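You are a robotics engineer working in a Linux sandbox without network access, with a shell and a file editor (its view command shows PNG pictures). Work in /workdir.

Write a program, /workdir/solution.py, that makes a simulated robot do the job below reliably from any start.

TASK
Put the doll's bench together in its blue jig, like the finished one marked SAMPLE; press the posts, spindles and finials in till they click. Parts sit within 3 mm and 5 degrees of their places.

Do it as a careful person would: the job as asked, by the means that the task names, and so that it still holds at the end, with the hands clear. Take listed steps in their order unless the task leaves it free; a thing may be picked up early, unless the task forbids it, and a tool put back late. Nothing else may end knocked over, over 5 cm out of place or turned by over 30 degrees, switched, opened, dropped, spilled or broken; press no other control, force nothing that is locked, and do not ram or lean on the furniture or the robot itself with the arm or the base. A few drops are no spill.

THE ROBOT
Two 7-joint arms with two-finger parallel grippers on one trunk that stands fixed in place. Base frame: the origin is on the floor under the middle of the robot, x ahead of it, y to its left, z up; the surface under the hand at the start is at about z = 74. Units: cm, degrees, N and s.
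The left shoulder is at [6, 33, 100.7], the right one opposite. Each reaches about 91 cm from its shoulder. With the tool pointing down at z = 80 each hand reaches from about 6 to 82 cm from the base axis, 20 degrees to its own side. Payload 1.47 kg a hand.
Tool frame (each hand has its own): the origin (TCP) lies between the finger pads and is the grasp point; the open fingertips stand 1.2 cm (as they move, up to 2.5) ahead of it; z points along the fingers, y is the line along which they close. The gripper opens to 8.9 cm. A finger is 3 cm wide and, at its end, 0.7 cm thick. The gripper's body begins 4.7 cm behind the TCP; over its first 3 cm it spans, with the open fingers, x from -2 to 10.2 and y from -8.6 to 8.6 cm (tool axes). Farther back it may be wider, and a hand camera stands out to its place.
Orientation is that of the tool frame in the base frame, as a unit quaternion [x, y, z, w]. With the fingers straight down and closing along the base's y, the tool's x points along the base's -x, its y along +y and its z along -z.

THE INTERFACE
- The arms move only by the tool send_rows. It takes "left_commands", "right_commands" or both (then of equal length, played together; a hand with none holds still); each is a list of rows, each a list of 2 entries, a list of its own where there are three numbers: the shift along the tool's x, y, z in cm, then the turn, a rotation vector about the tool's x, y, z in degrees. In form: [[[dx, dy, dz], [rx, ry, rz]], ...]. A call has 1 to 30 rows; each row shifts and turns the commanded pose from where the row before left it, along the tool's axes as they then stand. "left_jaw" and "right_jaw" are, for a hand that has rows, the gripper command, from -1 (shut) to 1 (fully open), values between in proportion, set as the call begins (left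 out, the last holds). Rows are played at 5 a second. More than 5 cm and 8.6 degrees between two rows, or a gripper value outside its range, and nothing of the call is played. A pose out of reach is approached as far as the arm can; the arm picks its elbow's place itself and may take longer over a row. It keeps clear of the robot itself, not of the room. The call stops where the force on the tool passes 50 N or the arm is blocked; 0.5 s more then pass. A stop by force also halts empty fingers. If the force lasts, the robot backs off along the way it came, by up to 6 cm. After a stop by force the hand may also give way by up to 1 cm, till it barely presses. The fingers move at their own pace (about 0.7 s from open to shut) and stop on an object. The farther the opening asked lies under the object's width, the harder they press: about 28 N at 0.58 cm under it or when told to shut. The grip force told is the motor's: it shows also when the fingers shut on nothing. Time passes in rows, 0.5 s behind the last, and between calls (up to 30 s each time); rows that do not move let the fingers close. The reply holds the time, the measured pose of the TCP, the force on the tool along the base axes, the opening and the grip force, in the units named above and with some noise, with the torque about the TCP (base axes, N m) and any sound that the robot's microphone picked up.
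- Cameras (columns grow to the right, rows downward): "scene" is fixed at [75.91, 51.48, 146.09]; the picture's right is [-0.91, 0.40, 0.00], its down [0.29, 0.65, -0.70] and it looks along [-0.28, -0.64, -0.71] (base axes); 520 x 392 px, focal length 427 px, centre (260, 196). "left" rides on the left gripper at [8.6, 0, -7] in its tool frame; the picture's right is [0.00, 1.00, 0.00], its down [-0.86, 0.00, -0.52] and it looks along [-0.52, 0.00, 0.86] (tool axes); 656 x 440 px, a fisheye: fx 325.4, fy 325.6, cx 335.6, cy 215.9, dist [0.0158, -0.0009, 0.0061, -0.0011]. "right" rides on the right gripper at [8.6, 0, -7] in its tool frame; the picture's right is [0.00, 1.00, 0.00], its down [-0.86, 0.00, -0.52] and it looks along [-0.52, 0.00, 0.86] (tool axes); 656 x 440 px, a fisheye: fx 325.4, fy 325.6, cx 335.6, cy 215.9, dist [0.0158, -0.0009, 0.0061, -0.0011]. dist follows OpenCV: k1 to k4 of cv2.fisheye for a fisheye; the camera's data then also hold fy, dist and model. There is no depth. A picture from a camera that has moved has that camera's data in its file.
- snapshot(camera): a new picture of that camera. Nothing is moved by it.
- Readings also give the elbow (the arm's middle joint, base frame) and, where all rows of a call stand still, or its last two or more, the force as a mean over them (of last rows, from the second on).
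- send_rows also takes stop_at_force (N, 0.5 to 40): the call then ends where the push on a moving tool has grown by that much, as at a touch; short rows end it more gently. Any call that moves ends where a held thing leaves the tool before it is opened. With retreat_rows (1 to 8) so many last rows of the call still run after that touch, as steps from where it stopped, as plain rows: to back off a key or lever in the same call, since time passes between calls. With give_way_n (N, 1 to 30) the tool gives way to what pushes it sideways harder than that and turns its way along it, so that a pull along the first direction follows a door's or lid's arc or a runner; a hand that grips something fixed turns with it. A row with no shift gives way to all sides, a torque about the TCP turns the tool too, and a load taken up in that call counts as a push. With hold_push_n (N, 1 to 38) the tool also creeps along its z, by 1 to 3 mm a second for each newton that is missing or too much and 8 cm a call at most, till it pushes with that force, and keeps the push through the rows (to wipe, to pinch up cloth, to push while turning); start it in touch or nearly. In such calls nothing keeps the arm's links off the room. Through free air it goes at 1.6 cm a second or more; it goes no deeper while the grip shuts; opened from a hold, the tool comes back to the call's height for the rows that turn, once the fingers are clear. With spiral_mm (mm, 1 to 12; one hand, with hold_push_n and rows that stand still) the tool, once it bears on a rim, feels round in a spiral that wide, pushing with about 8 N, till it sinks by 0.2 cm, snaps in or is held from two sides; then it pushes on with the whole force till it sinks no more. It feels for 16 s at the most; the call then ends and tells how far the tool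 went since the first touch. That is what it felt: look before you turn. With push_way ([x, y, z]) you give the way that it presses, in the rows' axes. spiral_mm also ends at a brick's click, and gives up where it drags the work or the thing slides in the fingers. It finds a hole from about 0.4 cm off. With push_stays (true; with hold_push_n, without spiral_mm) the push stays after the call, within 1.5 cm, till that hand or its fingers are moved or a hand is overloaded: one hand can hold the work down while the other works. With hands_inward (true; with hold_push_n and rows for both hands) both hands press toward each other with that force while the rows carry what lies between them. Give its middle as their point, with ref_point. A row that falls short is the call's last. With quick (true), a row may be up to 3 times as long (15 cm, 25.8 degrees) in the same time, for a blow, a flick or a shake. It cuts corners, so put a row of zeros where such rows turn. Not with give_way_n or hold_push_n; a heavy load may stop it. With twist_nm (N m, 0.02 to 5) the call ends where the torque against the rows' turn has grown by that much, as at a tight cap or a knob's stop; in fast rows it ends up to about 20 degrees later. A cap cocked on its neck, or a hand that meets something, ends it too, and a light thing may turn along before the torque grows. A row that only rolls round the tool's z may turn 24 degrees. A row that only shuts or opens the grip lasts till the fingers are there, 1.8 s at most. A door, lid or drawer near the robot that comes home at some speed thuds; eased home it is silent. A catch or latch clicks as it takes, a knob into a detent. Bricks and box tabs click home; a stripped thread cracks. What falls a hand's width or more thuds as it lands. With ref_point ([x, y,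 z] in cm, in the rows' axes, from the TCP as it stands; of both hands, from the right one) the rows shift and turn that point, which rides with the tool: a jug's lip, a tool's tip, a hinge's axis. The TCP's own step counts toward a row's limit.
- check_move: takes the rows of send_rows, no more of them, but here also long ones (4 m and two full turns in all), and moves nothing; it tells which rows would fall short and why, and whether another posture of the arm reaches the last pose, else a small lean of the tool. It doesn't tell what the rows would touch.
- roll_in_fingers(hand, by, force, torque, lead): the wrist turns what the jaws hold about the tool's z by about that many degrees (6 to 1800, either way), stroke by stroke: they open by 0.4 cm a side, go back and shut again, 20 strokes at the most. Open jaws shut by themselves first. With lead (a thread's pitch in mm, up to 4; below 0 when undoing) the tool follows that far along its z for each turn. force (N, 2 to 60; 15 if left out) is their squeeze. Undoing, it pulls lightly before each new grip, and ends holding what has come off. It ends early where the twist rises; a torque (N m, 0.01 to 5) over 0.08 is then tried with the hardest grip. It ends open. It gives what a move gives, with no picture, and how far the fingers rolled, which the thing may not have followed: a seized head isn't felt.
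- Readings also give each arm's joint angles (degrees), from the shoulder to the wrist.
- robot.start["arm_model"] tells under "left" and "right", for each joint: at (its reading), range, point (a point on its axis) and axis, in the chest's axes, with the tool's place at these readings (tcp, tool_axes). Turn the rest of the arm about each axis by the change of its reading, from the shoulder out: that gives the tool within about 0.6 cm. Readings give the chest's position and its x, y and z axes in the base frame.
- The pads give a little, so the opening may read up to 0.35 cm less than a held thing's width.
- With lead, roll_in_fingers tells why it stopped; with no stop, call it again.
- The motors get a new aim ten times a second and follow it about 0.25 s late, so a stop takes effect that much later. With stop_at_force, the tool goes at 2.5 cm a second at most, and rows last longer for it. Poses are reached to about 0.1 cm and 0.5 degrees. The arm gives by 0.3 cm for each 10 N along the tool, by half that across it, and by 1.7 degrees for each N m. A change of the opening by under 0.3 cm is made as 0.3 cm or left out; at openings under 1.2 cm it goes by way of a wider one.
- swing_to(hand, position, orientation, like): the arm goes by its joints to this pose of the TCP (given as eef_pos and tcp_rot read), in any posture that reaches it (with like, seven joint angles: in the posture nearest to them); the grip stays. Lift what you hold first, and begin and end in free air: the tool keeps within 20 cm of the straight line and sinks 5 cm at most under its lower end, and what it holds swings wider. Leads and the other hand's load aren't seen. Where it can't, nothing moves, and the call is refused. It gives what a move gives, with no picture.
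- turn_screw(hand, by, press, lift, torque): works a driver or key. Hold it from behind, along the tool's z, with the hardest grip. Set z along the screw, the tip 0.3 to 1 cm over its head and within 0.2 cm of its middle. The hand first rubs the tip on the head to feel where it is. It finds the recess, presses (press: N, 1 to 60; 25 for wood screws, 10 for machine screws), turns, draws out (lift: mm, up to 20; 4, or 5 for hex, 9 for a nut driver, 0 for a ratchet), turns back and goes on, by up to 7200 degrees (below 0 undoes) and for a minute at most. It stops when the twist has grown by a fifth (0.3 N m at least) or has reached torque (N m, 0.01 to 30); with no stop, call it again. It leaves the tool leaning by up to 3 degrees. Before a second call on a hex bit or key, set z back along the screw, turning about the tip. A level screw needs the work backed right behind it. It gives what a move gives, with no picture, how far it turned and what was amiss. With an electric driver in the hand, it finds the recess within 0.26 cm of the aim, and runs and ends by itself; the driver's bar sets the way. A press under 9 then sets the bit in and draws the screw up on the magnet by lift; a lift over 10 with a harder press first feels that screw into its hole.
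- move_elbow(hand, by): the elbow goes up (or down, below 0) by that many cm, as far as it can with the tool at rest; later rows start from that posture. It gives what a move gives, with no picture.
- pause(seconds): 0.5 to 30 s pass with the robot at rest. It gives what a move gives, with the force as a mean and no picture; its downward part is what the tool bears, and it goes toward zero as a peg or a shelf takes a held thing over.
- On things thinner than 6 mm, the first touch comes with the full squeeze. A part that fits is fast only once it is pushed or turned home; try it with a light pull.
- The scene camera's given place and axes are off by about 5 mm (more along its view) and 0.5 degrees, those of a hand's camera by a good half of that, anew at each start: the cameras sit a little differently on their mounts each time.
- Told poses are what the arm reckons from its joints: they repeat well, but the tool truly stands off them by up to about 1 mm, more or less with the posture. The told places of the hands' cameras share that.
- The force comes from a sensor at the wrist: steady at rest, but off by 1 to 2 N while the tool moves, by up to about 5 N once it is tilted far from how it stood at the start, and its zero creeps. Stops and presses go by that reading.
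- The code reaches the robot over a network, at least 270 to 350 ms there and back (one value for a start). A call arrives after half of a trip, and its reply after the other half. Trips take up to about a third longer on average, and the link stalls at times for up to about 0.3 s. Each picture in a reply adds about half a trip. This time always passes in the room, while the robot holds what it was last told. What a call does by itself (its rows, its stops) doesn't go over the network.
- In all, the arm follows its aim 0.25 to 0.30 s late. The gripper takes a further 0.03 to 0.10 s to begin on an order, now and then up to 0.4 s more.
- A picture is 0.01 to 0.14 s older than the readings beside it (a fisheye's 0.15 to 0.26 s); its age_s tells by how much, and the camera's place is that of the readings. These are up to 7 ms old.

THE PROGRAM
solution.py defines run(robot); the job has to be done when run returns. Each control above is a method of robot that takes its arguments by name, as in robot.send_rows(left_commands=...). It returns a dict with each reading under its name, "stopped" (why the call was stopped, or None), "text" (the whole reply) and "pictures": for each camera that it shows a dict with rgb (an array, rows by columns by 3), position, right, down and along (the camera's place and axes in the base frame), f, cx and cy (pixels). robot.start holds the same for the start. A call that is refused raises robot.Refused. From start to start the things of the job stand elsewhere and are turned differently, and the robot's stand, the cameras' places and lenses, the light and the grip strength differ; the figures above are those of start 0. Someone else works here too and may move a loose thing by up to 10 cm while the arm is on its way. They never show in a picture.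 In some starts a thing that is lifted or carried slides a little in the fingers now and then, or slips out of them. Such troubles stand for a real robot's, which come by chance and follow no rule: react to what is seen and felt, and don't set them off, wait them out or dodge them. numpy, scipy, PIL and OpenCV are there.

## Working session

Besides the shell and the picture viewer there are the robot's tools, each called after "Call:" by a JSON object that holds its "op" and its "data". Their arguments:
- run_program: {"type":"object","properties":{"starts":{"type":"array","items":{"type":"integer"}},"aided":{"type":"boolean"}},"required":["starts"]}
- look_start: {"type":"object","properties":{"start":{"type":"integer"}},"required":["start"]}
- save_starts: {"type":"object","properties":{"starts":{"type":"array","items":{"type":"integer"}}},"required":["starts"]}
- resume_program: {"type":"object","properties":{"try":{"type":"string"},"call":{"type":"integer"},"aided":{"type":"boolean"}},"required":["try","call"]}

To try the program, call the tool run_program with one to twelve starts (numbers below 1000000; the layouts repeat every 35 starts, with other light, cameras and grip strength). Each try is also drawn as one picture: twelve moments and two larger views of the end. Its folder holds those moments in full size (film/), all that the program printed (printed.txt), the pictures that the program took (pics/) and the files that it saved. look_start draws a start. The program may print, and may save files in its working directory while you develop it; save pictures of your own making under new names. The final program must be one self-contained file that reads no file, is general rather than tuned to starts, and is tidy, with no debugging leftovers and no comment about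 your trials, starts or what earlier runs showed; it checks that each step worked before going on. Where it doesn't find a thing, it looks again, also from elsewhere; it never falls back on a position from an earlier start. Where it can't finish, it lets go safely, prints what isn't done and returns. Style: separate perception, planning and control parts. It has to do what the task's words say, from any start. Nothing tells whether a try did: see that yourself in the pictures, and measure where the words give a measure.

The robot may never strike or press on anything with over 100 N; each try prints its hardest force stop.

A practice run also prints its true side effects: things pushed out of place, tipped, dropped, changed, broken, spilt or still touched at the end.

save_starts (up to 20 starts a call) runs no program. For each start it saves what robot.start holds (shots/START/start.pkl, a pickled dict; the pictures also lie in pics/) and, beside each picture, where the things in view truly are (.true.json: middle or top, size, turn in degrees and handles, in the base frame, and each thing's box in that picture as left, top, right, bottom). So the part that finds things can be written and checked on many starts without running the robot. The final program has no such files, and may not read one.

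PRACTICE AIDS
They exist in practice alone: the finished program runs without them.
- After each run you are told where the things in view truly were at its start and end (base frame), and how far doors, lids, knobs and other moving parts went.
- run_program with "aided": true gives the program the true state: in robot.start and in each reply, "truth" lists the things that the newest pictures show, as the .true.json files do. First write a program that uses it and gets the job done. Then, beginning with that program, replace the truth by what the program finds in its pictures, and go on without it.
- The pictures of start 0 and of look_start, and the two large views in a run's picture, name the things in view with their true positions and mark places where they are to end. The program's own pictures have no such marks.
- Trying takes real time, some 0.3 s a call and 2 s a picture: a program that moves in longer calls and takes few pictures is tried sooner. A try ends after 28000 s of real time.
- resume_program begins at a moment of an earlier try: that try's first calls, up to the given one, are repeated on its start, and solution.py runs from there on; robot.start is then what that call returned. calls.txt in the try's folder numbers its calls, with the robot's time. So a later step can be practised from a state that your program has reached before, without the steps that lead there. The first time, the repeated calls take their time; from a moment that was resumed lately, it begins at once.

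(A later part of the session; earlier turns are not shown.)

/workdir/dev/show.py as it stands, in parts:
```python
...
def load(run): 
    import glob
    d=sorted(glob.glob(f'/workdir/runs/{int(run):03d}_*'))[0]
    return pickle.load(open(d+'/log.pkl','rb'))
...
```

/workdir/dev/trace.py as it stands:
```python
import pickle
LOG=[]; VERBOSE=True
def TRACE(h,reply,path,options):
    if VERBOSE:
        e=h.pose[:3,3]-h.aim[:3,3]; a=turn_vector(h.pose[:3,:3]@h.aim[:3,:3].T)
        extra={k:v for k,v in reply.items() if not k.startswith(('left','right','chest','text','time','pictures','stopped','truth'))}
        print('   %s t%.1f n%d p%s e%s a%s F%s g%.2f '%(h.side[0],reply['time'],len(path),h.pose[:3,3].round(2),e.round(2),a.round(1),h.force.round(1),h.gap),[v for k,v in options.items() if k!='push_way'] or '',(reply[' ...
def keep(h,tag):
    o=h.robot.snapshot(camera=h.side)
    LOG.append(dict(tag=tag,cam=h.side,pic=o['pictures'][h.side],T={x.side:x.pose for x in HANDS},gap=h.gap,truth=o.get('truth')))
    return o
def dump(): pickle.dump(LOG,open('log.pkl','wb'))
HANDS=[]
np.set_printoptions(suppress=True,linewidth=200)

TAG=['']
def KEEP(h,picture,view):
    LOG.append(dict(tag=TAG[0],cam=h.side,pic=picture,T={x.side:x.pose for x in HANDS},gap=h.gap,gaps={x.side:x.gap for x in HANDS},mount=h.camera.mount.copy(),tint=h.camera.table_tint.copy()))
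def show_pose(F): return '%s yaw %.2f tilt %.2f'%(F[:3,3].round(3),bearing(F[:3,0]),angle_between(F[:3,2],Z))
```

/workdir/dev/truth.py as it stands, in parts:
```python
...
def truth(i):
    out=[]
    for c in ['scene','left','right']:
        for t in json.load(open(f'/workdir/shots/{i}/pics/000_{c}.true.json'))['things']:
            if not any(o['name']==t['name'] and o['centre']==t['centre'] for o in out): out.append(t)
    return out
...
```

```bash
cd /workdir && cat dev/ex.py; cat dev/e10.py; cat dev/truth.py dev/show.py; cat dev/t7.py
```

```text
import traceback
STATE='/workdir/dev/state.pkl'
def run(robot):
    try: main(robot)
    except Exception: traceback.print_exc(file=__import__('sys').stdout)
    finally: dump()
def things(robot):
    return robot.snapshot(camera='scene')['truth']
OBS=[Solid(pose([60,0,70]),np.array([60,90,5.0]))]
def travel(h,goal,gap=None,obs=None,extra=None):
    skin=gripper_skin(max(h.gap,gap or 0))
    if extra is not None: skin=np.vstack([skin,extra])
    o=[x for x in HANDS if x is not h][0]
    path=find_route(h.chain,h.joints,h.aim,goal,skin,(OBS if obs is None else obs)+[Solid(o.pose@pose([2,0,-12]),np.array([7,6,13.]),1)])
    if path is None: raise Setback('no route')
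    h.go(path,gap)
def parkpose(h):
    s=1 if h.side=='left' else -1
    return pose([46,s*48,104],pointing(s*60))
def viewpose(target,az,lean,d,down=0.0):
    rot=pointing(az,lean); cam=np.array(target)-rot@unit([-0.45+down,0,0.89])*d
    return pose(cam-rot@[8.6,0,-7],rot)
def peg_skin(shape,inh):
    s=np.arange(0.3,shape.length,0.6); return np.column_stack([place(inh,s[:,None]*Z),shape.radius_at(s)])
def choose(h,cands,gap,obs,need=0.25,prefer=None):
    """cands: list of poses; returns index"""
    c=np.array(cands); cl=clearances(c,gripper_skin(gap),obs); ok=np.flatnonzero(cl>need)
    st=np.full(len(c),np.inf); st[ok]=h.chain.postures(c[ok])[1]
    st+=0.6/np.maximum(cl,0.05)+(0 if prefer is None else np.array(prefer))
    i=int(st.argmin())
    if not np.isfinite(st[i]): raise Setback('no candidate')
    return i
AZ=np.arange(-180,180,15)
def resume(robot,name):
    st=pickle.load(open(name,'rb')) if isinstance(name,str) else name
    print('arm_model' in robot.start, list(robot.start)[:3])
    if 'arm_model' not in robot.start: robot.start['arm_model']=st['arm_model']
    L,R=Hand(robot,'left'),Hand(robot,'right'); HANDS.extend([L,R])
    for h in HANDS: h.camera.mount=np.array(st['mounts'][h.side])
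    return L,R,st
RACKS18=[Solid(pose([55,28,75.5]),np.array([1,9,1.])),Solid(pose([68,28,79.5]),np.array([0.8,4,4.7])),Solid(pose([68,-24,79.5]),np.array([0.8,9.5,4.7]))]
def pick_rod(h,shape,foot,lean,others,gap=2.8):
    rod=Guess(shape,pose(foot),[0.2,0.2,0.02],0.2); at=np.array(foot)+7.6*Z
    G=[pose(at-pointing(a,lean)@Z*1.5,pointing(a,lean)) for a in AZ]; grasp=G[choose(h,G,gap,others+OBS)]; rot=grasp[:3,:3]
    h.grip(gap); travel(h,shifted(grasp,Z*4),obs=OBS+others+[shape.solid(rod.frame)]); TAG[0]='rod'; V=[h.look()]; fit([rod],V,others)
    grasp=pose(rod.frame[:3,3]+7.6*Z-rot@Z*1.5,rot); h.line(grasp,1.5); h.grip(0); inh=inverse(h.pose)@rod.frame
    print('picked',show_pose(rod.frame),rod.support,'gap',h.gap)
    h.line(shifted(h.aim,Z*2.5),0.8); return inh
def observe(o,target,az,el=30,d=13,obs=None):
    best=None
    lean=60-el-8
    G=[viewpose(target,a,lean,d,0.3) for a in az]; g=G[choose(o,G,8.9,obs,1.0)]
    return g
def other_solids(h):
    o=[x for x in HANDS if x is not h][0]
    return [Solid(o.pose@pose([0,0,-15]),np.array([0,0,9.]),6.0),Solid(o.pose@pose([0,0,-2]),np.array([1.5,2.5,4.5]),0.3),Solid(o.pose@pose([9.6,0,-8.5]),np.zeros(3),2.8)]
def poke(h,point,obs,leans=(0,10,20),away=None):
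    tip=fingertip(0); C=[(a,l) for a in AZ for l in leans]
    G=[pose(point-pointing(a,l)@Z*tip,pointing(a,l)) for a,l in C]
    i=choose(h,[shifted(g,Z*1.2) for g in G],0,obs+other_solids(h),prefer=[l/5+(0 if away is None else 2*(g[:3,2]@away)+0.5*(-g[:3,0]@away)) for (a,l),g in zip(C,G)]); print('poke',h.side,C[i])
    h.grip(0); travel2(h,shifted(G[i],Z*1.2),obs); return G[i]
def travel2(h,goal,obs,extra=None):
    skin=gripper_skin(h.gap)
    if extra is not None: skin=np.vstack([skin,extra])
    path=find_route(h.chain,h.joints,h.aim,goal,skin,obs+other_solids(h))
    if path is None: raise Setback('no route')
    h.go(path)
def press(h,top,obs,away=None):
    global VERBOSE
    g=poke(h,top,obs,away=away); VERBOSE=False; h.clicked=False
    h.touch(shifted(g,-Z*1.0),3,0.2); z0=h.pose[2,3]; print(' first touch',(z0-g[2,3]).round(3))
    for F in (14,20,26,34):
        h.touch(shifted(g,-Z*4.2),F,0.15); print(' F',F,(h.pose[2,3]-z0).round(3),h.clicked)
        if h.clicked: break
    VERBOSE=False; h.line(shifted(g,Z*2))
def hold(h,point,obs,away):
    global VERBOSE
    g=poke(h,point,obs,leans=(10,20,30),away=away); VERBOSE=True
    h.touch(shifted(g,-Z*1.0),3,0.2); h.play([h.aim]*8,hold_push_n=8,push_way=(h.aim[:3,:3].T@-Z).tolist(),push_stays=True); VERBOSE=False
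    return g
def set_rod(h,shape,foot,k,lean,seat,others,placed,offsets=()):
    global VERBOSE
    inh=pick_rod(h,shape,foot,lean,others); skin=peg_skin(shape,inh)
    hole=place(seat.frame,[*SEAT.top[k,:2],0.8])
    G=[pose(hole-0.85*Z-pointing(a,lean)@inh[:3,3],pointing(a,lean)) for a in AZ]; i=choose(h,G,2.6,OBS+others); over=shifted(G[i],1.45*Z); print('az',AZ[i])
    travel2(h,shifted(over,Z*1.5),OBS+others,skin); h.line(over)
    def err_now():
        TAG[0]='over'; v=h.look(); rod=Guess(shape,h.pose@inh,[0.04,0.04,0.03],0.4,pivot=Z*7.5); fit([seat,rod],[v],placed)
        hole=place(seat.frame,[*SEAT.top[k,:2],0.8]); err=hole-rod.frame[:3,3]
        print(' over: moved',(rod.frame[:3,3]-(h.pose@inh)[:3,3]).round(2),'sup %.2f %.2f'%(rod.support,seat.support),'err',err.round(2),'trk',(h.pose[:3,3]-h.aim[:3,3]).round(2))
        return err,hole,inverse(h.pose)@rod.frame
    err,hole,now=err_now()
    settle(h,pose(hole+0.3*Z-over[:3,:3]@now[:3,3],over[:3,:3]),[now[:3,3]]); err,hole,now=err_now()
    for F in (3,6):
        t=h.touch(shifted(h.aim,-Z*1.8),F,0.15); d=hole[2]-(h.pose@now)[2,3]; print('  touch',F,t,'depth',d.round(2),h.force.round(1),h.clicked)
        if d>0.6: break
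    h.grip(2.6); h.line(shifted(h.aim,Z*4),2)
    rod=Guess(shape,pose(hole-0.85*Z),0.1,1); TAG[0]='done'; fit([seat,rod],[h.look()],placed); print(' done',show_pose(inverse(seat.frame)@rod.frame),rod.support)
    return rod

def settle(h,goal,points):
    points=np.array(points); aim=goal
    for n in range(5):
        h.play(between(h.aim,shifted(aim,Z*1.2),1.0)+between(shifted(aim,Z*1.2),aim,0.25)+[aim])
        miss=place(goal,points)-place(h.pose,points); print('   settle',n,miss.round(2).tolist(),turn_vector(goal[:3,:3]@h.pose[:3,:3].T).round(1))
        if np.linalg.norm(miss[:,:2],axis=1).max()<0.045: break
        aim=shifted(aim,miss.mean(0)*[1,1,0])
        if len(points)>1: aim[:3,:3]=goal[:3,:3]@h.pose[:3,:3].T@aim[:3,:3]
Block.solid=Lathe.solid=lambda s,f,m=0: s.solids(f,m)[0]
def watch(o,h,point,obs,dirs):
    C=[(a,l,d) for a in dirs for l in (25,10,-10) for d in (20,24)]
    G=[viewpose(point,a,l,d,0.3) for a,l,d in C]
    i=choose(o,G,8.9,obs+other_solids(o),2.0,[abs(l-25)/30+d/20 for a,l,d in C]); print('watch',C[i]); o.grip(8.9); travel2(o,G[i],obs)
def measure(h,o,part,hold,bench,pivot):
    TAG[0]='own'; v=h.look(); TAG[0]='obs'; w=o.look(); w.blockers+=finger_solids(h.pose,h.gap)
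    g=Guess(part,h.pose@inverse(hold),[0.25,0.06,0.25],[1,3,1],axes=h.pose[:3,:3],pivot=pivot)
    fit([bench],[v],g.solids(0.2)); g1=replace(g); fit([g1],[v]); b1=bench.frame
    ok=register(w,bench,g.solids(0.2)); fit([bench,g],[v,w])
    print('  own sup %.2f'%g1.support,show_pose(inverse(b1)@g1.frame),'| both',ok,'%.2f %.2f'%(g.support,bench.support),show_pose(inverse(bench.frame)@g.frame),'| prior',show_pose(inverse(bench.frame)@h.pose@inverse(hold)))
    return inverse(g.frame)@h.pose
def main(robot):
    global VERBOSE
    L,R,st=resume(robot,ST); VERBOSE=False
    jig=Guess(JIG,np.array(st['jig']))
    members=[(SEAT,pose())]+[(POST if abs(x)==10 else SPINDLE,pose([x,1.9,-0.25])) for x,r in BACK_SPOTS]
    bench=Guess(Group(members),np.array(st['seat']),0.25,0.7)
    OBS.extend([JIG.solid(jig.frame),Solid(bench.frame@pose(-Z*2.5),np.array([11.5,2.9,3.3]))]+RACKS18[:1]); obs=OBS+bench.solids()
    h,o=L,R; rail=Guess(RAIL,pose([42.7,-7.1,75.25],turn(Z*-82.8)),0.3,1); spot=pose([0,1.9,9.1])
    cands=[pose(np.array([dx,0,-0.6])-pointing(a,lean)@Z*fingertip(1.6),pointing(a,lean)) for a in (0,180) for dx in (-4,-2,2,4) for lean in (0,-15,-30,-40)]
    cost=[h.chain.postures([rail.frame@c,shifted(bench.frame@spot@c,Z*3)])[1].sum() for c in cands]; print(np.round(cost,1)); hold=cands[np.argmin(cost)]; hold=shifted(hold,Z*1.55*abs(hold[2,0]))
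    h.grip(4); travel2(h,shifted(rail.frame@hold,Z*10),obs); TAG[0]='rail'; V=[h.look()]; h.line(shifted(rail.frame@hold,Z*4)); V.append(h.look()); fit([rail],V); print(show_pose(rail.frame),rail.support)
    h.line(rail.frame@hold,1); f0=h.weigh(); h.grip(0); h.line(shifted(h.aim,Z*3),1); print('gap',h.gap,'weight',h.weigh()-f0)
    skin=box_skin(-RAIL.half,RAIL.half,1.0); skin[:,:3]=place(inverse(hold),skin[:,:3])
    travel2(h,shifted(bench.frame@spot@hold,Z*3),obs,skin); h.line(shifted(bench.frame@spot@hold,Z*1.8))
    watch(o,h,place(bench.frame,[4,1.9,6]),obs,(60,45,30,15,0))
    for k in range(2):
        hold=measure(h,o,RAIL,hold,bench,np.zeros(3)); goal=bench.frame@spot@hold
        if k==0: settle(h,shifted(goal,Z*1.1),place(inverse(hold),[[-10,0,-1.3],[10,0,-1.3]]))
    for F in (4,8):
        t=h.touch(shifted(goal,-Z*0.8),F,0.15); print('touch',t,(h.pose[2,3]-goal[2,3]).round(2),h.force.round(1),h.clicked)
    h.grip(3.4); h.line(shifted(h.aim,Z*4)); g=Guess(RAIL,bench.frame@spot,0.2,1); TAG[0]='obs'; w=o.look(); register(w,bench,g.solids()); fit([bench,g],[h.look(),w]); print('done',show_pose(inverse(bench.frame)@g.frame),g.support)
    bench.shape=Group(members+[(RAIL,spot)]); obs=OBS+bench.solids(); travel2(o,parkpose(o),obs)
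    travel2(h,parkpose(h),obs); h,o=R,L
    # finial at (58.3,-16.8), turned 6
    travel2(h,viewpose([58.3,-16.8,75.7],-90,0,16),obs); TAG[0]='finial'; V=[h.look()]; travel2(h,viewpose([58.3,-16.8,75.7],-60,-20,14),obs); V.append(h.look()); best=None
    for yaw in range(0,360,30):
        g=Guess(FINIAL,pose([58.3,-16.8,75.75],turn(Z*yaw)@turn(Y*90))@pose(-Z*1.5),[0.3,0.3,0.1],[2,2,12],pivot=Z*1.5); fit([g],V)
        if best is None or g.support>best.support: best=g
    print('finial',best.frame[:3,3].round(2),best.frame[:3,2].round(2),best.support)
    az=bearing(-best.frame[:3,2]); head=place(best.frame,Z*1.8); C=[]
    for rot in [pointing(az,l) for l in (30,20,0)]+[pointing(az+180,l) for l in (-50,-30,0)]:
        for back in (2.2,2.0,1.8,1.6):
          for lift in (0,0.4,0.8):
            g=pose(head+lift*Z-rot@Z*back,rot)
            if clearances([g],gripper_skin(1.5),obs)[0]>0.08 and clearances([g],gripper_skin(3),obs)[0]>0.08 and np.isfinite(h.chain.postures([g])[1][0]): C.append(g)
    grasp=C[0]; print(len(C),show_pose(grasp),place(inverse(grasp),head).round(2)); hold=inverse(best.frame)@grasp
    h.grip(3); travel2(h,shifted(grasp,Z*4),obs); h.look(); h.line(grasp,1); h.look(); h.grip(0); print('gap',h.gap); h.line(shifted(h.aim,Z*3),1); h.look()
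    spot=pose([10,1.9,10.4-0.8]); G=[bench.frame@spot@pose((0,0,0),turn(Z*a))@hold for a in AZ]; i=choose(h,G,2.6,obs,0.1); spot=spot@pose((0,0,0),turn(Z*AZ[i])); print(show_pose(G[i]))
    travel2(h,shifted(G[i],Z*3),obs); h.line(shifted(G[i],Z*1.5)); watch(o,h,place(bench.frame,[10,1.9,10]),obs,AZ)
    for k in range(2):
        hold=measure(h,o,FINIAL,hold,bench,Z*1.8); goal=bench.frame@spot@hold
        if k==0: settle(h,shifted(goal,Z*1.0),place(inverse(hold),[[0,0,0]]))
    for F in (3,6):
        t=h.touch(shifted(goal,-Z*0.8),F,0.15); print('touch',t,(h.pose[2,3]-goal[2,3]).round(2),h.force.round(1),h.clicked)
    TAG[0]='in'; o.look(); h.grip(2.8); h.line(shifted(h.aim,Z*3)); o.look(); travel2(o,parkpose(o),obs)
    obs=obs+FINIAL.solids(bench.frame@spot); along=bench.frame[:3,0]
    g=globals()['hold'](o,place(bench.frame,[-5,1.9,10.4]),obs,-along)
    press(h,place(bench.frame@spot,Z*3.05),obs,along); o.aim=o.pose; o.line(shifted(g,Z*3)); travel2(h,parkpose(h),obs); travel2(o,parkpose(o),obs)
import json,pickle,numpy as np
def truth(i):
    out=[]
    for c in ['scene','left','right']:
        for t in json.load(open(f'/workdir/shots/{i}/pics/000_{c}.true.json'))['things']:
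            if not any(o['name']==t['name'] and o['centre']==t['centre'] for o in out): out.append(t)
    return out
def start(i): return pickle.load(open(f'/workdir/shots/{i}/start.pkl','rb'))
import sys,pickle,cv2,numpy as np
def load(run): 
    import glob
    d=sorted(glob.glob(f'/workdir/runs/{int(run):03d}_*'))[0]
    return pickle.load(open(d+'/log.pkl','rb'))
def mont(ims,cols,path='/workdir/view/m.png'):
    h=max(i.shape[0] for i in ims); w=max(i.shape[1] for i in ims)
    ims=[cv2.copyMakeBorder(i,0,h-i.shape[0],0,w-i.shape[1],0) for i in ims]
    while len(ims)%cols: ims.append(ims[0]*0)
    cv2.imwrite(path,np.vstack([np.hstack(ims[r:r+cols]) for r in range(0,len(ims),cols)]))
if __name__=='__main__':
    L=load(sys.argv[1]); idx=eval(sys.argv[2]); cols=int(sys.argv[3]); sc=float(sys.argv[4])
    crop=eval(sys.argv[5]) if len(sys.argv)>5 else None
    ims=[]
    for i in idx:
        im=L[i]['pic']['rgb'][...,::-1]
        if crop: im=im[crop[1]:crop[3],crop[0]:crop[2]]
        im=cv2.resize(im,None,fx=sc,fy=sc,interpolation=cv2.INTER_CUBIC if sc>=1 else cv2.INTER_AREA)
        cv2.putText(im,f"{i} {L[i]['tag']}",(5,18),0,0.6,(0,0,255),2)
        ims.append(im)
    mont(ims,cols)
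from lib import *
st=start(0); ch={s:Chain(st['arm_model'][s],np.array(st['chest position']),st['chest axes']) for s in ('left','right')}
for s,sg in (('left',1),('right',-1)):
    c=ch[s]; print(c.forward(np.radians([st[s+'_joint angles']]))[2][0].round(1).tolist(),st[s+'_elbow'])
    for x in (50,75):
        for y in (7,24,42):
            P=np.array(list(viewpoints(np.array([x,sg*y,75.]),AZIMUTHS,(0,12,24),(33,))))
            eye=P[:,:3,:3]@CAMERA_PLACE+P[:,:3,3]
            cost=rate(c,P,gripper_skin(8.9),[Solid(pose([60,0,70]),np.array([60,90,20.]))],2)+np.linalg.norm(eye[:,:2]-[x,sg*y],axis=1)/6
            i=cost.argmin(); print(s,x,y,cost[i].round(2),P[i,:3,3].round(),eye[i].round(),P[i,:3,0].round(1),P[i,:3,2].round(1),np.degrees(c.postures(P[i:i+1])[0][0]).round())
```

View /workdir/start0/pics/000_scene.png

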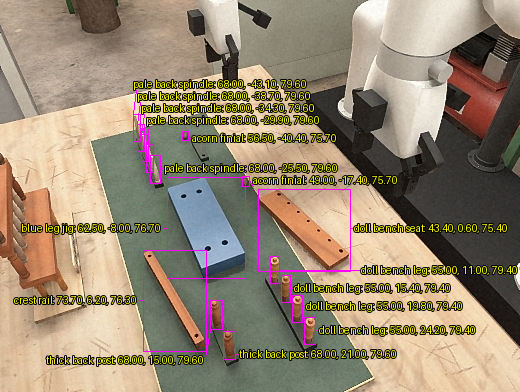

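```bash
cd /workdir && cat dev/e5.py dev/e6.py dev/e7.py; cat dev/st18.py | head -30; ls shots/0 shots/0/pics; python3 -c "
import json;d=json.load(open('shots/0/pics/000_scene.true.json'));print(json.dumps(d)[:3000])"
```

```text
def main(robot):
    global VERBOSE
    L,R=Hand(robot,'left'),Hand(robot,'right'); HANDS.extend([L,R]); VERBOSE=False
    T=things(robot)
    def named(n): return [t for t in T if t['name']==n]
    for h in (L,R):
        g=parkpose(h); q,c=h.chain.postures([g]); print(h.side,np.degrees(h.joints).round(),np.degrees(q[0]).round(),c)
        h.swing(g,q[0]); print(np.degrees(h.joints).round(),distance(h.pose,g))
    j=named('blue leg jig')[0]; jig=Guess(JIG,pose(j['centre'],turn(Z*j['yaw'])),0.4,1.5)
    OBS.append(JIG.solid(jig.frame))
    OBS.extend([Solid(pose([55,28,79.5]),np.array([0.8,7.5,4.5])),Solid(pose([68,28,79.5]),np.array([0.8,4,4.7])),Solid(pose([68,-24,79.5]),np.array([0.8,9.5,4.7]))])
    TAG[0]='calib'
    for h,s in ((R,-1),(L,1)):
        V=[]
        for az,lean,d in ((0,25,17),(-50,30,16),(-110,5,17),(-90,-30,17),(60,10,16),(120,-25,18),(180,-30,18),(0,-10,16)):
            g=viewpose(jig.frame[:3,3]+1.7*Z,s*az,lean,d)
            if not np.isfinite(h.chain.postures([g])[1][0]) or clearances([g],gripper_skin(8.9),OBS)[0]<1.5: print('skip',az,lean); continue
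            travel(h,g); V.append(h.look())
        for k in range(2): fit([jig],V,slip=0.04,mount=(0.3,0.4))
        print(h.side,show_pose(jig.frame),jig.support,h.camera.mount[:3,3].round(3),turn_vector(h.camera.mount[:3,:3]).round(2),np.abs([v.slip for v in V]).max(0).round(3),np.degrees(h.joints).round())
        travel(h,parkpose(h))
    legs=sorted([t['centre'] for t in named('doll bench leg')],key=lambda c:c[1])
    h=L; placed=[]; h.grip(2.8)
    holes=sorted(range(4),key=lambda k:-place(jig.frame,[*JIG.top[k,:2],0])[0])
    for n,(c,k) in enumerate(zip(legs,holes)):
        leg=Guess(LEG,pose([c[0],c[1],75.0]),[0.2,0.2,0.02],0.3)
        others=[LEG.solid(pose([o[0],o[1],75])) for o in legs[n+1:]]
        G=[pose([c[0],c[1],82.5]-pointing(a,20)@Z*1.5,pointing(a,20)) for a in AZ]; grasp=G[choose(h,G,2.8,others+OBS[:2]+OBS[3:])]; rot=grasp[:3,:3]
        travel(h,shifted(grasp,Z*4),2.8); TAG[0]='leg'; fit([leg],[h.look()]); print('leg',c,show_pose(leg.frame),leg.support)
        grasp=pose(leg.frame[:3,3]+7.5*Z-rot@Z*1.5,rot); h.line(grasp,1.5); h.grip(0); inh=inverse(h.pose)@leg.frame
        h.line(shifted(h.aim,Z*2.5),0.8); 
        hole=place(jig.frame,[*JIG.top[k,:2],1.7])
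        G=[pose(hole-3*Z-pointing(a,20)@inh[:3,3],pointing(a,20)) for a in AZ]; i=choose(h,G,2.6,OBS); over=shifted(G[i],3.5*Z); print('az',AZ[i])
        travel(h,shifted(over,Z*7),extra=peg_skin(LEG,inh)); h.line(over,2)
        TAG[0]='over'; v=h.look(); leg=Guess(LEG,h.pose@inh,[0.1,0.06,0.03],[1,1,1],pivot=Z*7.5); jig.shift,jig.twist=[0.2,0.2,0.1],[0.3,0.3,1]
        fit([jig,leg],[v],placed); hole=place(jig.frame,[*JIG.top[k,:2],1.7])
        print(' over: leg moved',(leg.frame[:3,3]-(h.pose@inh)[:3,3]).round(3),'tilt',angle_between(leg.frame[:3,2],Z).round(2),'sup',leg.support,'jig',show_pose(jig.frame),jig.support,'err',(hole-leg.frame[:3,3]).round(3))
        err=(hole-leg.frame[:3,3])*[1,1,0]
        h.line(shifted(h.aim,err)); f0=h.weigh(); VERBOSE=True
        t=h.touch(shifted(h.aim,-Z*4),6,0.4); h.weigh(); print(' touched',t,'tip',(h.pose@inh)[:3,3].round(2),(h.force-f0).round(1)); VERBOSE=False
        h.grip(2.6); h.line(shifted(h.aim,Z*4),2)
        leg=Guess(LEG,pose(hole-3*Z),0.1,1); TAG[0]='done'; fit([jig,leg],[h.look()],placed); print(' done',show_pose(leg.frame),(leg.frame[:3,3]-place(jig.frame,[*JIG.top[k,:2],-1.3])).round(2),leg.support)
        placed.append(LEG.solid(leg.frame)); OBS.append(placed[-1])
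    travel(h,parkpose(h),8.9)
    pickle.dump(dict(mounts={h.side:h.camera.mount for h in HANDS},jig=jig.frame),open('state.pkl','wb'))
def main(robot):
    global VERBOSE
    L,R,st=resume(robot,ST); VERBOSE=False
    jig=Guess(JIG,np.array(st['jig']),[0.2,0.2,0.1],[0.3,0.3,1])
    legs=[LEG.solid(jig.frame@pose([x,y,-1.3])) for x,y in LEG_SPOTS]
    OBS.extend([JIG.solid(jig.frame)]+legs+RACKS18)
    h=L; seat=Guess(SEAT,pose([52.6,5.4,75.8],turn(Z*-83.6)),0.2,1)
    goal=jig.frame@pose([0,0,7.4],turn(Z*180))
    cands=[pose(np.array([dx,0,-0.65])-pointing(a,lean)@Z*fingertip(5.8),pointing(a,lean)) for a in (0,180) for lean in (0,) for dx in (0,)]
    for c in cands: print(h.chain.postures([seat.frame@c,goal@c])[1])
    hold=min(cands,key=lambda c:h.chain.postures([seat.frame@c,goal@c])[1].sum())
    travel(h,shifted(seat.frame@hold,Z*8),7.4); TAG[0]='seat'; V=[h.look()]; h.line(shifted(seat.frame@hold,Z*3)); V.append(h.look()); fit([seat],V); print(show_pose(seat.frame),seat.support)
    h.line(seat.frame@hold,1); f0=h.weigh(); h.grip(0); print('gap',h.gap,h.weigh()-f0)
    h.line(shifted(h.aim,Z*3),1); print('weight',h.weigh()-f0)
    inh=Guess(SEAT,h.pose@inverse(hold),0.2,2); TAG[0]='held'; fit([inh],[h.look()]); print('in hand',show_pose(inverse(h.pose@inverse(hold))@inh.frame),inh.support); hold=inverse(inh.frame)@h.pose
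    skin=box_skin(-SEAT.half,SEAT.half,1.5); skin[:,:3]=place(inverse(hold),skin[:,:3])
    travel(h,shifted(goal@hold,Z*3),extra=skin); h.line(shifted(goal@hold,Z*1.5))
    for k in range(2):
        TAG[0]='over'; v=h.look(); inh=Guess(SEAT,h.pose@inverse(hold),0.1,1); fit([inh,jig],[v]); hold=inverse(inh.frame)@h.pose
        goal=jig.frame@pose([0,0,7.4],turn(Z*180)); print('over',show_pose(inverse(goal)@inh.frame),inh.support,jig.support,jig.seen,show_pose(jig.frame))
        if k==0: h.line(shifted(goal@hold,Z*1.4))
    VERBOSE=True; f0=h.weigh()
    for F in (5,15,25):
        t=h.touch(shifted(goal@hold,-Z*0.5),F,0.2); print('touch',t,(h.pose@inverse(hold))[2,3]-goal[2,3],h.clicked)
    h.look(); h.grip(7.4); h.line(shifted(h.aim,Z*5)); VERBOSE=False
    TAG[0]='done'; seat=Guess(SEAT,goal,0.2,1); fit([seat,jig],[h.look()]); print('done',show_pose(inverse(jig.frame)@seat.frame),seat.support,jig.support)
    travel(h,parkpose(h))
    print('ST',repr(dict(jig=jig.frame.round(5).tolist(),seat=seat.frame.round(5).tolist())))
def main(robot):
    global VERBOSE
    L,R,st=resume(robot,ST); VERBOSE=False
    jig=Guess(JIG,np.array(st['jig'])); seat=Guess(SEAT,np.array(st['seat']),0.2,1)
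    OBS.extend([JIG.solid(jig.frame),Solid(seat.frame@pose(-Z*2.5),np.array([11.5,2.9,3.3]))]+RACKS18[:1])
    posts=[[68,25,75.2],[68,31,75.2]]; sp=[[68,-15.5-4.4*k,75.2] for k in range(5)]
    stand=[POST.solid(pose(p)) for p in posts]+[SPINDLE.solid(pose(p)) for p in sp]; placed=[]
    for h,shape,foot,k,n,lean in ((L,POST,posts[0],0,0,25),(R,SPINDLE,sp[0],3,2,25)):
        me=stand[n]; stand[n]=None; others=[s for s in stand if s is not None]+placed
        inh=pick_rod(h,shape,foot,lean,others); skin=peg_skin(shape,inh)
        hole=place(seat.frame,[*SEAT.top[k,:2],0.8])
        G=[pose(hole-0.85*Z-pointing(a,lean)@inh[:3,3],pointing(a,lean)) for a in AZ]; i=choose(h,G,2.6,OBS+others); over=shifted(G[i],1.35*Z); print('az',AZ[i])
        travel(h,shifted(over,Z*1.5),obs=OBS+others,extra=skin); h.line(over)
        for it in range(2):
            TAG[0]='over'; v=h.look(); rod=Guess(shape,h.pose@inh,[0.05,0.05,0.03],0.7,pivot=Z*7.5); fit([seat,rod],[v],placed)
            hole=place(seat.frame,[*SEAT.top[k,:2],0.8]); err=hole-rod.frame[:3,3]
            print(' over: moved',(rod.frame[:3,3]-(h.pose@inh)[:3,3]).round(3),'tilt',angle_between(rod.frame[:3,2],Z).round(2),'sup',rod.support,'seat',show_pose(seat.frame),seat.support,'err',err.round(3))
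            if it==0: h.line(shifted(h.aim,err*[1,1,0]))
        inh=inverse(h.pose)@rod.frame; f0=h.weigh(); VERBOSE=True
        depth=lambda: (hole[2]-(h.pose@inh)[2,3]).round(3)
        t=h.touch(shifted(h.aim,-Z*2.0),4,0.15); print(' touch',t,depth(),h.clicked)
        way=(h.aim[:3,:3].T@-Z).tolist()
        for F in (8,15,25,35):
            h.play([h.aim]*10,hold_push_n=F,push_way=way); h.aim=h.pose; print(' push',F,depth(),h.clicked,(h.force-f0).round(1))
            if h.clicked: break
        TAG[0]='pressed'; h.look(); h.clicked=False
        h.grip(2.6); h.line(shifted(h.aim,Z*4),2); VERBOSE=False
        rod=Guess(shape,pose(hole-0.85*Z),0.1,1); TAG[0]='done'; fit([seat,rod],[h.look()],placed); print(' done',show_pose(inverse(seat.frame)@rod.frame),rod.support)
        placed.append(shape.solid(rod.frame)); travel(h,parkpose(h),obs=OBS+others+placed)
ST={'mounts': {'left': [[0.9999974057448544, -0.00047195391195082096, 0.0022283992159459567, -0.016361560073185427], [0.00047923287439845144, 0.9999945483445299, -0.0032670502095448993, 0.022463461194715716], [-0.002226845170354248, 0.0032681096561446494, 0.9999921802793572, -0.247190831263659], [0.0, 0.0, 0.0, 1.0]], 'right': [[0.9999636964778612, -0.008168779316499179, -0.0024242051914883348, 0.18971913301813317], [0.008171052081327007, 0.9999661847584308, 0.0009291111625039667, -0.14328372102920195], [0.00241653351235718, -0.0009488857393717833, 0.9999966299851404, -0.17866996787643283], [0.0, 0.0, 0.0, 1.0]]}, 'jig': [[-0.08211983134152487, -0.9966180436207787, -0.0029678999191494267, 65.55939798364378], [0.996622390396596, -0.0821183263372665, -0.0006256514529465353, 0.2875774675458477], [0.0003798165529270189, -0.003009253903675116, 0.9999954000545855, 76.6268595845502], [0.0, 0.0, 0.0, 1.0]], 'arm_model':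 {'left': {'at': [60.5, -19.88, -21.06, 114.74, -7.07, 83.95, -138.67], 'range': [[-175.0, 175.0], [-116.0, 118.0], [-175.0, 175.0], [-3.0, 181.0], [-175.0, 175.0], [-95.0, 178.0], [-175.0, 175.0]], 'point': [[6.0, 33.0, 0.0], [6.0, 33.0, 0.0], [1.09, 41.67, 27.55], [5.01, 38.59, 29.22], [31.81, 16.27, 33.26], [31.81, 16.27, 33.26], [37.52, 11.25, 23.56]], 'axis': [[0.0, 0.0, -1.0], [0.8704, 0.4924, 0.0], [0.1674, -0.2959, -0.9404], [0.6458, 0.7536, -0.1222], [-0.7466, 0.6569, 0.1053], [0.6606, 0.7508, 0.0002], [-0.0001, -0.0001, 1.0]], 'slides': [False, False, False, False, False, False, False], 'tcp': [37.52, 11.25, 8.58], 'tool_axes': [[-1.0, 0.0001, -0.0001], [0.0001, 1.0, 0.0001], [0.0001, 0.0001, -1.0]]}, 'right': {'at': [60.09, -33.72, -22.79, 121.11, -12.27, 90.33, -139.72], 'range': [[-175.0, 175.0], [-116.0, 118.0], [-175.0, 175.0], [-3.0, 181.0], [-175.0, 175.0], [-95.0, 178.0], [-175.0, 175.0]], 'point': [[6.0, -33.0, 0.0], [6.0, -33.0, 0.0], [-2.11, -47.1, 24.37], [1.66, -44.62, 27.06], [28.66, -23.59, 34.92], [28.66, -23.59, 34.92], [34.42, -18.59, 25.24]], 'axis': [[0.0, 0.0, 1.0], [-0.8668, 0.4986, 0.0], [-0.2768, -0.4812, 0.8318], [-0.6385, 0.739, 0.2151], [0.7579, 0.6524, 0.0085], [-0.6524, 0.7579, 0.0026], [0.0004, 0.0037, -1.0]], 'slides': [False, False, False, False, False, False, False], 'tcp': [34.42, -18.54, 10.26], 'tool_axes': [[-1.0, -0.0077, -0.0004], [-0.0077, 1.0, 0.0037], [0.0004, 0.0037, -1.0]]}}}
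ST.update({'jig': [[-0.08211, -0.99662, -0.00297, 65.55882], [0.99662, -0.08211, -0.00062, 0.28753], [0.00038, -0.00301, 1.0, 76.62689], [0.0, 0.0, 0.0, 1.0]], 'seat': [[0.08348, 0.9965, 0.0032, 65.58358], [-0.99651, 0.08348, -0.00123, 0.29628], [-0.00149, -0.00309, 0.99999, 83.98183], [0.0, 0.0, 0.0, 1.0]]})
ST.update({'seat': [[0.09006, 0.99593, -0.00101, 65.63799], [-0.99594, 0.09005, -0.00249, 0.52508], [-0.00239, 0.00122, 0.99999, 84.07458], [0.0, 0.0, 0.0, 1.0]]})
ST.update({'seat': [[0.09024, 0.99591, -0.00305, 65.59223], [-0.99593, 0.09023, -0.00163, 0.57421], [-0.00135, 0.00318, 0.99999, 84.12759], [0.0, 0.0, 0.0, 1.0]]})
shots/0:
pics
start.pkl

shots/0/pics:
000_left.json
000_left.png
000_left.true.json
000_right.json
000_right.png
000_right.true.json
000_scene.json
000_scene.png
000_scene.true.json
{"time_s": 0.0, "things": [{"name": "blue leg jig", "centre": [62.5, -8.0, 76.7], "size": [24.0, 9.0, 3.4], "yaw": -90.0, "tilt": 0, "foot_top_z": [75.0, 78.4], "box": [167, 177, 245, 278]}, {"name": "doll bench leg", "centre": [55.0, 24.2, 79.4], "size": [1.6, 1.6, 8.9], "yaw": -90.0, "tilt": 0, "foot_top_z": [75.0, 83.9], "box": [304, 317, 315, 344]}, {"name": "doll bench leg", "centre": [55.0, 19.8, 79.4], "size": [1.6, 1.6, 8.9], "yaw": -90.0, "tilt": 0, "foot_top_z": [75.0, 83.9], "box": [292, 295, 302, 322]}, {"name": "doll bench leg", "centre": [55.0, 15.4, 79.4], "size": [1.6, 1.6, 8.9], "yaw": -90.0, "tilt": 0, "foot_top_z": [75.0, 83.9], "box": [281, 275, 290, 302]}, {"name": "doll bench leg", "centre": [55.0, 11.0, 79.4], "size": [1.6, 1.6, 8.9], "yaw": -90.0, "tilt": 0, "foot_top_z": [75.0, 83.9], "box": [270, 256, 279, 283]}, {"name": "doll bench seat", "centre": [43.4, 0.6, 75.4], "size": [23.0, 5.8, 1.6], "yaw": 103.0, "tilt": 6, "foot_top_z": [74.0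, 76.7], "box": [258, 189, 350, 271]}, {"name": "crest rail", "centre": [73.7, 6.2, 76.3], "size": [22.6, 1.6, 2.6], "yaw": -81.0, "tilt": 0, "foot_top_z": [75.0, 77.6], "box": [143, 250, 206, 351]}, {"name": "pale back spindle", "centre": [68.0, -25.5, 79.6], "size": [1.2, 1.2, 8.9], "yaw": -90.0, "tilt": 0, "foot_top_z": [75.2, 84.1], "box": [150, 155, 160, 183]}, {"name": "pale back spindle", "centre": [68.0, -29.9, 79.6], "size": [1.2, 1.2, 8.9], "yaw": -90.0, "tilt": 0, "foot_top_z": [75.2, 84.1], "box": [146, 144, 153, 172]}, {"name": "pale back spindle", "centre": [68.0, -34.3, 79.6], "size": [1.2, 1.2, 8.9], "yaw": -90.0, "tilt": 0, "foot_top_z": [75.2, 84.1], "box": [141, 134, 148, 161]}, {"name": "pale back spindle", "centre": [68.0, -38.7, 79.6], "size": [1.2, 1.2, 8.9], "yaw": -90.0, "tilt": 0, "foot_top_z": [75.2, 84.1], "box": [137, 124, 144, 151]}, {"name": "pale back spindle", "centre": [68.0, -43.1, 79.6], "size": [1.2, 1.2, 8.9], "yaw": -90.0, "tilt": 0, "foot_top_z": [75.2, 84.1], "box": [133, 114, 140, 141]}, {"name": "thick back post", "centre": [68.0, 21.0, 79.6], "size": [1.5, 1.5, 8.9], "yaw": -90.0, "tilt": 0, "foot_top_z": [75.2, 84.1], "box": [223, 331, 235, 359]}, {"name": "thick back post", "centre": [68.0, 15.0, 79.6], "size": [1.5, 1.5, 8.9], "yaw": -90.0, "tilt": 0, "foot_top_z": [75.2, 84.1], "box": [210, 300, 222, 329]}, {"name": "acorn finial", "centre": [56.5, -40.4, 75.7], "size": [1.5, 1.5, 3.0], "yaw": -115.0, "tilt": 90, "foot_top_z": [75.0, 76.5], "box": [182, 131, 188, 140]}, {"name": "acorn finial", "centre": [49.0, -17.4, 75.7], "size": [1.5, 1.5, 3.0], "yaw": -109.0, "tilt": 90, "foot_top_z": [75.0, 76.5], "box": [242, 176, 249, 186]}]}
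```

```bash
cd /workdir && ls runs; tail -30 runs/018*/printed.txt; tail -3 runs/018*/calls.txt; diff <(cat src/a_*.py src/b*.py src/c*.py src/d*.py dev/trace.py dev/ex.py dev/st18.py dev/e10.py) solution.py | head -50
```

```text
003_start0
004_start0
005_start0
006_start0
007_start0
008_start0
009_start18
010_start18
011_start18
012_start18
013_start18
014_start18
015_start18
016_start18
017_start18
018_start18
True ['stopped', 'text', 'time']
[2.5 inf inf inf inf inf inf inf inf inf inf inf inf inf inf inf 1.3 0.3 0.7 1.5 inf 0.4 0.6 1.5 inf 0.9 0.5 1.4 inf 1.3 0.5 1.3]
[42.834 -7.25  75.346] yaw -83.07 tilt 0.06 1.0
gap 1.6 weight [-0.25 -0.25 -0.86]
Traceback (most recent call last):
  File "solution.py", line 838, in run
    try: main(robot)
         ~~~~^^^^^^^
  File "solution.py", line 973, in main
    watch(o,h,place(bench.frame,[4,1.9,6]),obs,(60,45,30,15,0))
    ~~~~~^^^^^^^^^^^^^^^^^^^^^^^^^^^^^^^^^^^^^^^^^^^^^^^^^^^^^^
  File "solution.py", line 951, in watch
    i=choose(o,G,8.9,obs+other_solids(o),2.0,[abs(l-25)/30+d/20 for a,l,d in C]); print('watch',C[i]); o.grip(8.9); travel2(o,G[i],obs)
  File "solution.py", line 865, in choose
    if not np.isfinite(st[i]): raise Setback('no candidate')
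                               ^^^^^^^^^^^^^^^^^^^^^^^^^^^^^
<run_path>.Setback: no candidate
392 869.5 s send_rows
393 873.1 s send_rows
394 874.4 s send_rows
521,524d520
< ARM_RADIUS = 6.0
< CAMERA_PLACE = np.array([8.6, 0, -7])   # in the tool frame
< SIGHT = 24.0                            # angle from the tool's z at which the camera sees best
< AZIMUTHS = np.arange(-180, 180, 15)
610,614d605
<     def forearm(self, joints):
<         """For each posture, points along the arm from the elbow to the wrist."""
<         points = self.forward(joints)[2]
<         return points[:, 3:4] + (points[:, 5:6] - points[:, 3:4]) * np.linspace(0, 1, 6)[:, None]
< 
674,705d664
< 
< 
< def rate(chain, poses, skin, obstacles, least=0.2, rises=(0.0,)):
<     """What each tool pose costs in strain and tight fit; infinite where it can't be taken.
< 
<     The poses must also be open to the arm when raised by each of the rises.
<     """
<     poses = np.asarray(poses)
<     costs = np.zeros(len(poses))
<     raised = [poses + (pose(Z * rise) - pose()) for rise in rises]
<     for frames in raised:
<         costs[chain.span(frames) >= STRETCH] = np.inf
<     for frames in raised:
<         live = np.flatnonzero(np.isfinite(costs))
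<         room = clearances(frames[live], skin, obstacles)
<         costs[live] += np.where(room >= least, 0.5 / (np.maximum(room, 0) + 0.2), np.inf) / len(rises)
<     for frames in raised[:1] + raised[1:][-1:]:
<         live = np.flatnonzero(np.isfinite(costs))
<         joints, strain = chain.postures(frames[live])
<         forearm = chain.forearm(joints)
<         for solid in obstacles:
<             strain[solid.distances(forearm).min(1, initial=np.inf) < ARM_RADIUS + 1.5] = np.inf
<         costs[live] += strain / min(len(rises), 2)
<     return costs
< 
< 
< def viewpoints(target, azimuths, tilts, distances):
<     """Tool poses whose camera sees the target, looking towards an azimuth at a tilt from plumb."""
<     for azimuth, tilt, reach in product(azimuths, tilts, distances):
<         eye = target - reach * pointing(azimuth, tilt)[:, 2]
<         for rotation in (pointing(azimuth, tilt - SIGHT), pointing(azimuth + 180, -tilt - SIGHT)):
<             yield pose(eye - rotation @ CAMERA_PLACE, rotation)
```

```bash
cd /workdir && python3 - <<'E'
import sys; sys.path.insert(0,'dev')
from truth import truth
for i in range(35):
    T=truth(i); o=[]
    for n,k in (('blue leg jig','J'),('doll bench seat','S'),('crest rail','R'),('acorn finial','F')):
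        for t in T:
            if t['name']==n: o.append('%s(%.0f,%.0f,%.1f y%.0f t%.0f)'%(k,*t['centre'],t['yaw'],t['tilt']))
    l=[t['centre'] for t in T if 'bench leg' in t['name']]
    print(i,'L(%.0f,%.0f)'%(l[0][0],sum(c[1] for c in l)/len(l)),' '.join(o))
E
```

```text
0 L(55,18) J(62,-8,76.7 y-90 t0) S(43,1,75.4 y103 t6) R(74,6,76.3 y-81 t0) F(56,-40,75.7 y-115 t90) F(49,-17,75.7 y-109 t90)
1 L(55,33) J(62,7,76.7 y-90 t0) S(43,30,75.5 y132 t4) R(80,8,76.3 y60 t0) F(70,-32,75.7 y179 t90) F(78,-29,75.7 y85 t90)
2 L(55,28) J(62,2,76.7 y-90 t0) S(48,-1,75.8 y-73 t0) R(79,9,76.3 y-78 t0) F(79,-29,75.7 y174 t90) F(64,-18,75.7 y87 t90)
3 L(60,23) J(68,1,76.7 y104 t0) S(50,-14,75.6 y49 t5) R(80,31,76.3 y-177 t0) F(78,-14,75.7 y-107 t90) F(57,-28,75.7 y-56 t90)
4 L(55,18) J(62,-8,76.7 y-90 t0) S(74,5,75.8 y-93 t0) R(75,-32,76.3 y-67 t0) F(78,-11,75.7 y-53 t90) F(52,-13,75.7 y34 t90)
5 L(55,28) J(64,6,76.7 y-88 t0) S(49,7,75.8 y65 t0) R(79,9,76.3 y-70 t0) F(43,-13,74.7 y-175 t90) F(50,-28,75.7 y38 t90)
6 L(55,28) J(62,2,76.7 y-90 t0) S(43,24,75.5 y130 t4) R(79,-28,76.3 y90 t0) F(51,-34,75.7 y56 t90) F(56,-31,75.7 y-177 t90)
7 L(60,18) J(68,-8,76.7 y-90 t0) S(51,-16,75.7 y-44 t5) R(81,-17,76.3 y-112 t0) F(67,-34,75.7 y58 t90) F(61,-48,75.7 y-19 t90)
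8 L(55,28) J(62,2,76.7 y-90 t0) S(45,8,75.6 y-68 t6) R(79,8,76.3 y-85 t0) F(69,-1,75.7 y-29 t90) F(58,-30,75.7 y173 t90)
9 L(60,23) J(68,-3,76.7 y-90 t0) S(53,2,75.8 y95 t0) R(82,25,76.3 y-92 t0) F(64,-33,75.7 y180 t90) F(82,-34,75.7 y73 t90)
10 L(55,23) J(68,-6,76.7 y-5 t0) S(44,12,75.5 y-71 t6) R(50,-26,76.3 y-85 t0) F(72,-49,74.7 y38 t90) F(63,-19,75.7 y73 t90)
11 L(55,28) J(60,-1,76.7 y-53 t0) S(46,26,75.6 y-71 t7) R(74,-16,76.3 y-91 t0) F(79,-19,75.7 y63 t90) F(57,-23,75.7 y-75 t90)
12 L(60,18) J(68,-8,76.7 y-90 t0) S(48,-17,75.5 y9 t3) R(88,-8,75.3 y-98 t0) F(66,-23,75.7 y80 t90) F(57,-35,75.7 y-84 t90)
13 L(60,33) J(68,7,76.7 y-90 t0) S(51,20,75.6 y103 t8) R(80,16,76.3 y-121 t0) F(82,-30,75.7 y114 t90) F(65,-17,75.7 y159 t90)
14 L(60,33) J(68,7,76.7 y-90 t0) S(51,-13,75.4 y90 t12) R(78,-10,76.3 y-98 t0) F(60,-31,75.7 y73 t90) F(57,1,75.7 y148 t90)
15 L(55,28) J(62,2,76.7 y-90 t0) S(44,11,75.6 y-162 t4) R(43,-3,76.0 y164 t4) F(71,-39,75.7 y-116 t90) F(83,-9,74.7 y-98 t90)
16 L(55,28) J(62,2,76.7 y-90 t0) S(47,25,75.7 y89 t16) R(84,-8,74.8 y80 t90) F(63,-34,75.7 y-22 t90) F(45,-6,74.7 y-112 t90)
17 L(60,33) J(72,5,76.7 y-74 t0) S(51,16,75.5 y103 t8) R(66,35,76.3 y-91 t0) F(66,-32,75.7 y113 t90) F(66,-22,75.7 y104 t90)
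18 L(55,28) J(66,0,76.7 y95 t0) S(53,5,75.8 y-84 t0) R(43,-7,75.3 y97 t0) F(58,-17,75.7 y6 t90) F(49,-31,75.7 y-107 t90)
19 L(55,33) J(62,7,76.7 y-90 t0) S(44,8,75.6 y-158 t4) R(78,-5,76.3 y-101 t0) F(46,-2,74.7 y-174 t90) F(54,-10,75.7 y94 t90)
20 L(60,38) J(68,12,76.7 y-90 t0) S(53,6,75.8 y101 t0) R(84,-3,76.3 y-120 t0) F(53,-23,75.7 y-98 t90) F(71,-30,75.7 y-79 t90)
21 L(55,18) J(62,-8,76.7 y-90 t0) S(45,-19,75.5 y109 t7) R(80,7,76.3 y116 t0) F(78,-8,75.7 y69 t90) F(64,-28,75.7 y156 t90)
22 L(60,33) J(69,11,76.7 y90 t0) S(49,4,75.5 y134 t4) R(79,-3,76.3 y-78 t0) F(75,-32,75.7 y0 t90) F(85,-8,75.7 y172 t90)
23 L(60,33) J(68,7,76.7 y-90 t0) S(53,3,75.8 y64 t0) R(85,7,76.3 y-91 t0) F(64,-8,75.7 y-68 t90) F(67,-31,75.7 y95 t90)
24 L(55,33) J(66,12,76.7 y-102 t0) S(43,-2,75.5 y-26 t4) R(79,8,76.3 y93 t0) F(48,-14,75.7 y123 t90) F(52,-26,75.7 y103 t90)
25 L(55,28) J(62,2,76.7 y-90 t0) S(43,11,75.5 y124 t4) R(72,18,76.3 y-179 t0) F(49,-11,75.7 y-162 t90) F(48,-20,75.7 y7 t90)
26 L(55,28) J(62,2,76.7 y-90 t0) S(44,-12,75.6 y-17 t4) R(78,-3,76.3 y94 t0) F(46,-2,74.7 y108 t90) F(58,-36,75.7 y89 t90)
27 L(55,38) J(62,12,76.7 y-90 t0) S(44,-8,74.8 y-91 t0) R(77,-9,76.3 y66 t0) F(58,-9,75.7 y8 t90) F(64,-21,75.7 y-30 t90)
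28 L(55,33) J(62,7,76.7 y-90 t0) S(47,6,75.6 y-91 t15) R(81,-15,76.2 y-65 t10) F(53,-10,75.7 y-118 t90) F(48,-8,75.7 y-170 t90)
29 L(55,28) J(62,2,76.7 y-90 t0) S(53,-6,75.8 y-89 t0) R(76,14,76.3 y-80 t0) F(43,9,74.7 y-174 t90) F(74,-22,75.7 y60 t90)
30 L(55,28) J(62,2,76.7 y-90 t0) S(45,-6,75.6 y161 t4) R(77,-2,76.3 y-115 t0) F(50,6,75.7 y-148 t90) F(74,-34,75.7 y-109 t90)
31 L(55,38) J(62,12,76.7 y-90 t0) S(49,14,75.8 y-76 t0) R(80,26,76.3 y-94 t0) F(76,15,75.7 y59 t90) F(49,-5,75.7 y49 t90)
32 L(55,28) J(62,2,76.7 y-90 t0) S(43,-2,75.5 y162 t4) R(73,-8,76.3 y-89 t0) F(44,-23,74.7 y-130 t90) F(51,-13,75.7 y94 t90)
33 L(55,38) J(62,12,76.7 y-90 t0) S(43,12,75.5 y-173 t4) R(73,-8,76.3 y86 t0) F(44,-6,74.7 y-174 t90) F(54,-5,75.7 y177 t90)
34 L(55,18) J(62,-8,76.7 y-90 t0) S(50,-10,75.8 y-90 t0) R(80,-29,76.3 y78 t0) F(62,-52,74.7 y-147 t90) F(61,-29,75.7 y179 t90)
```

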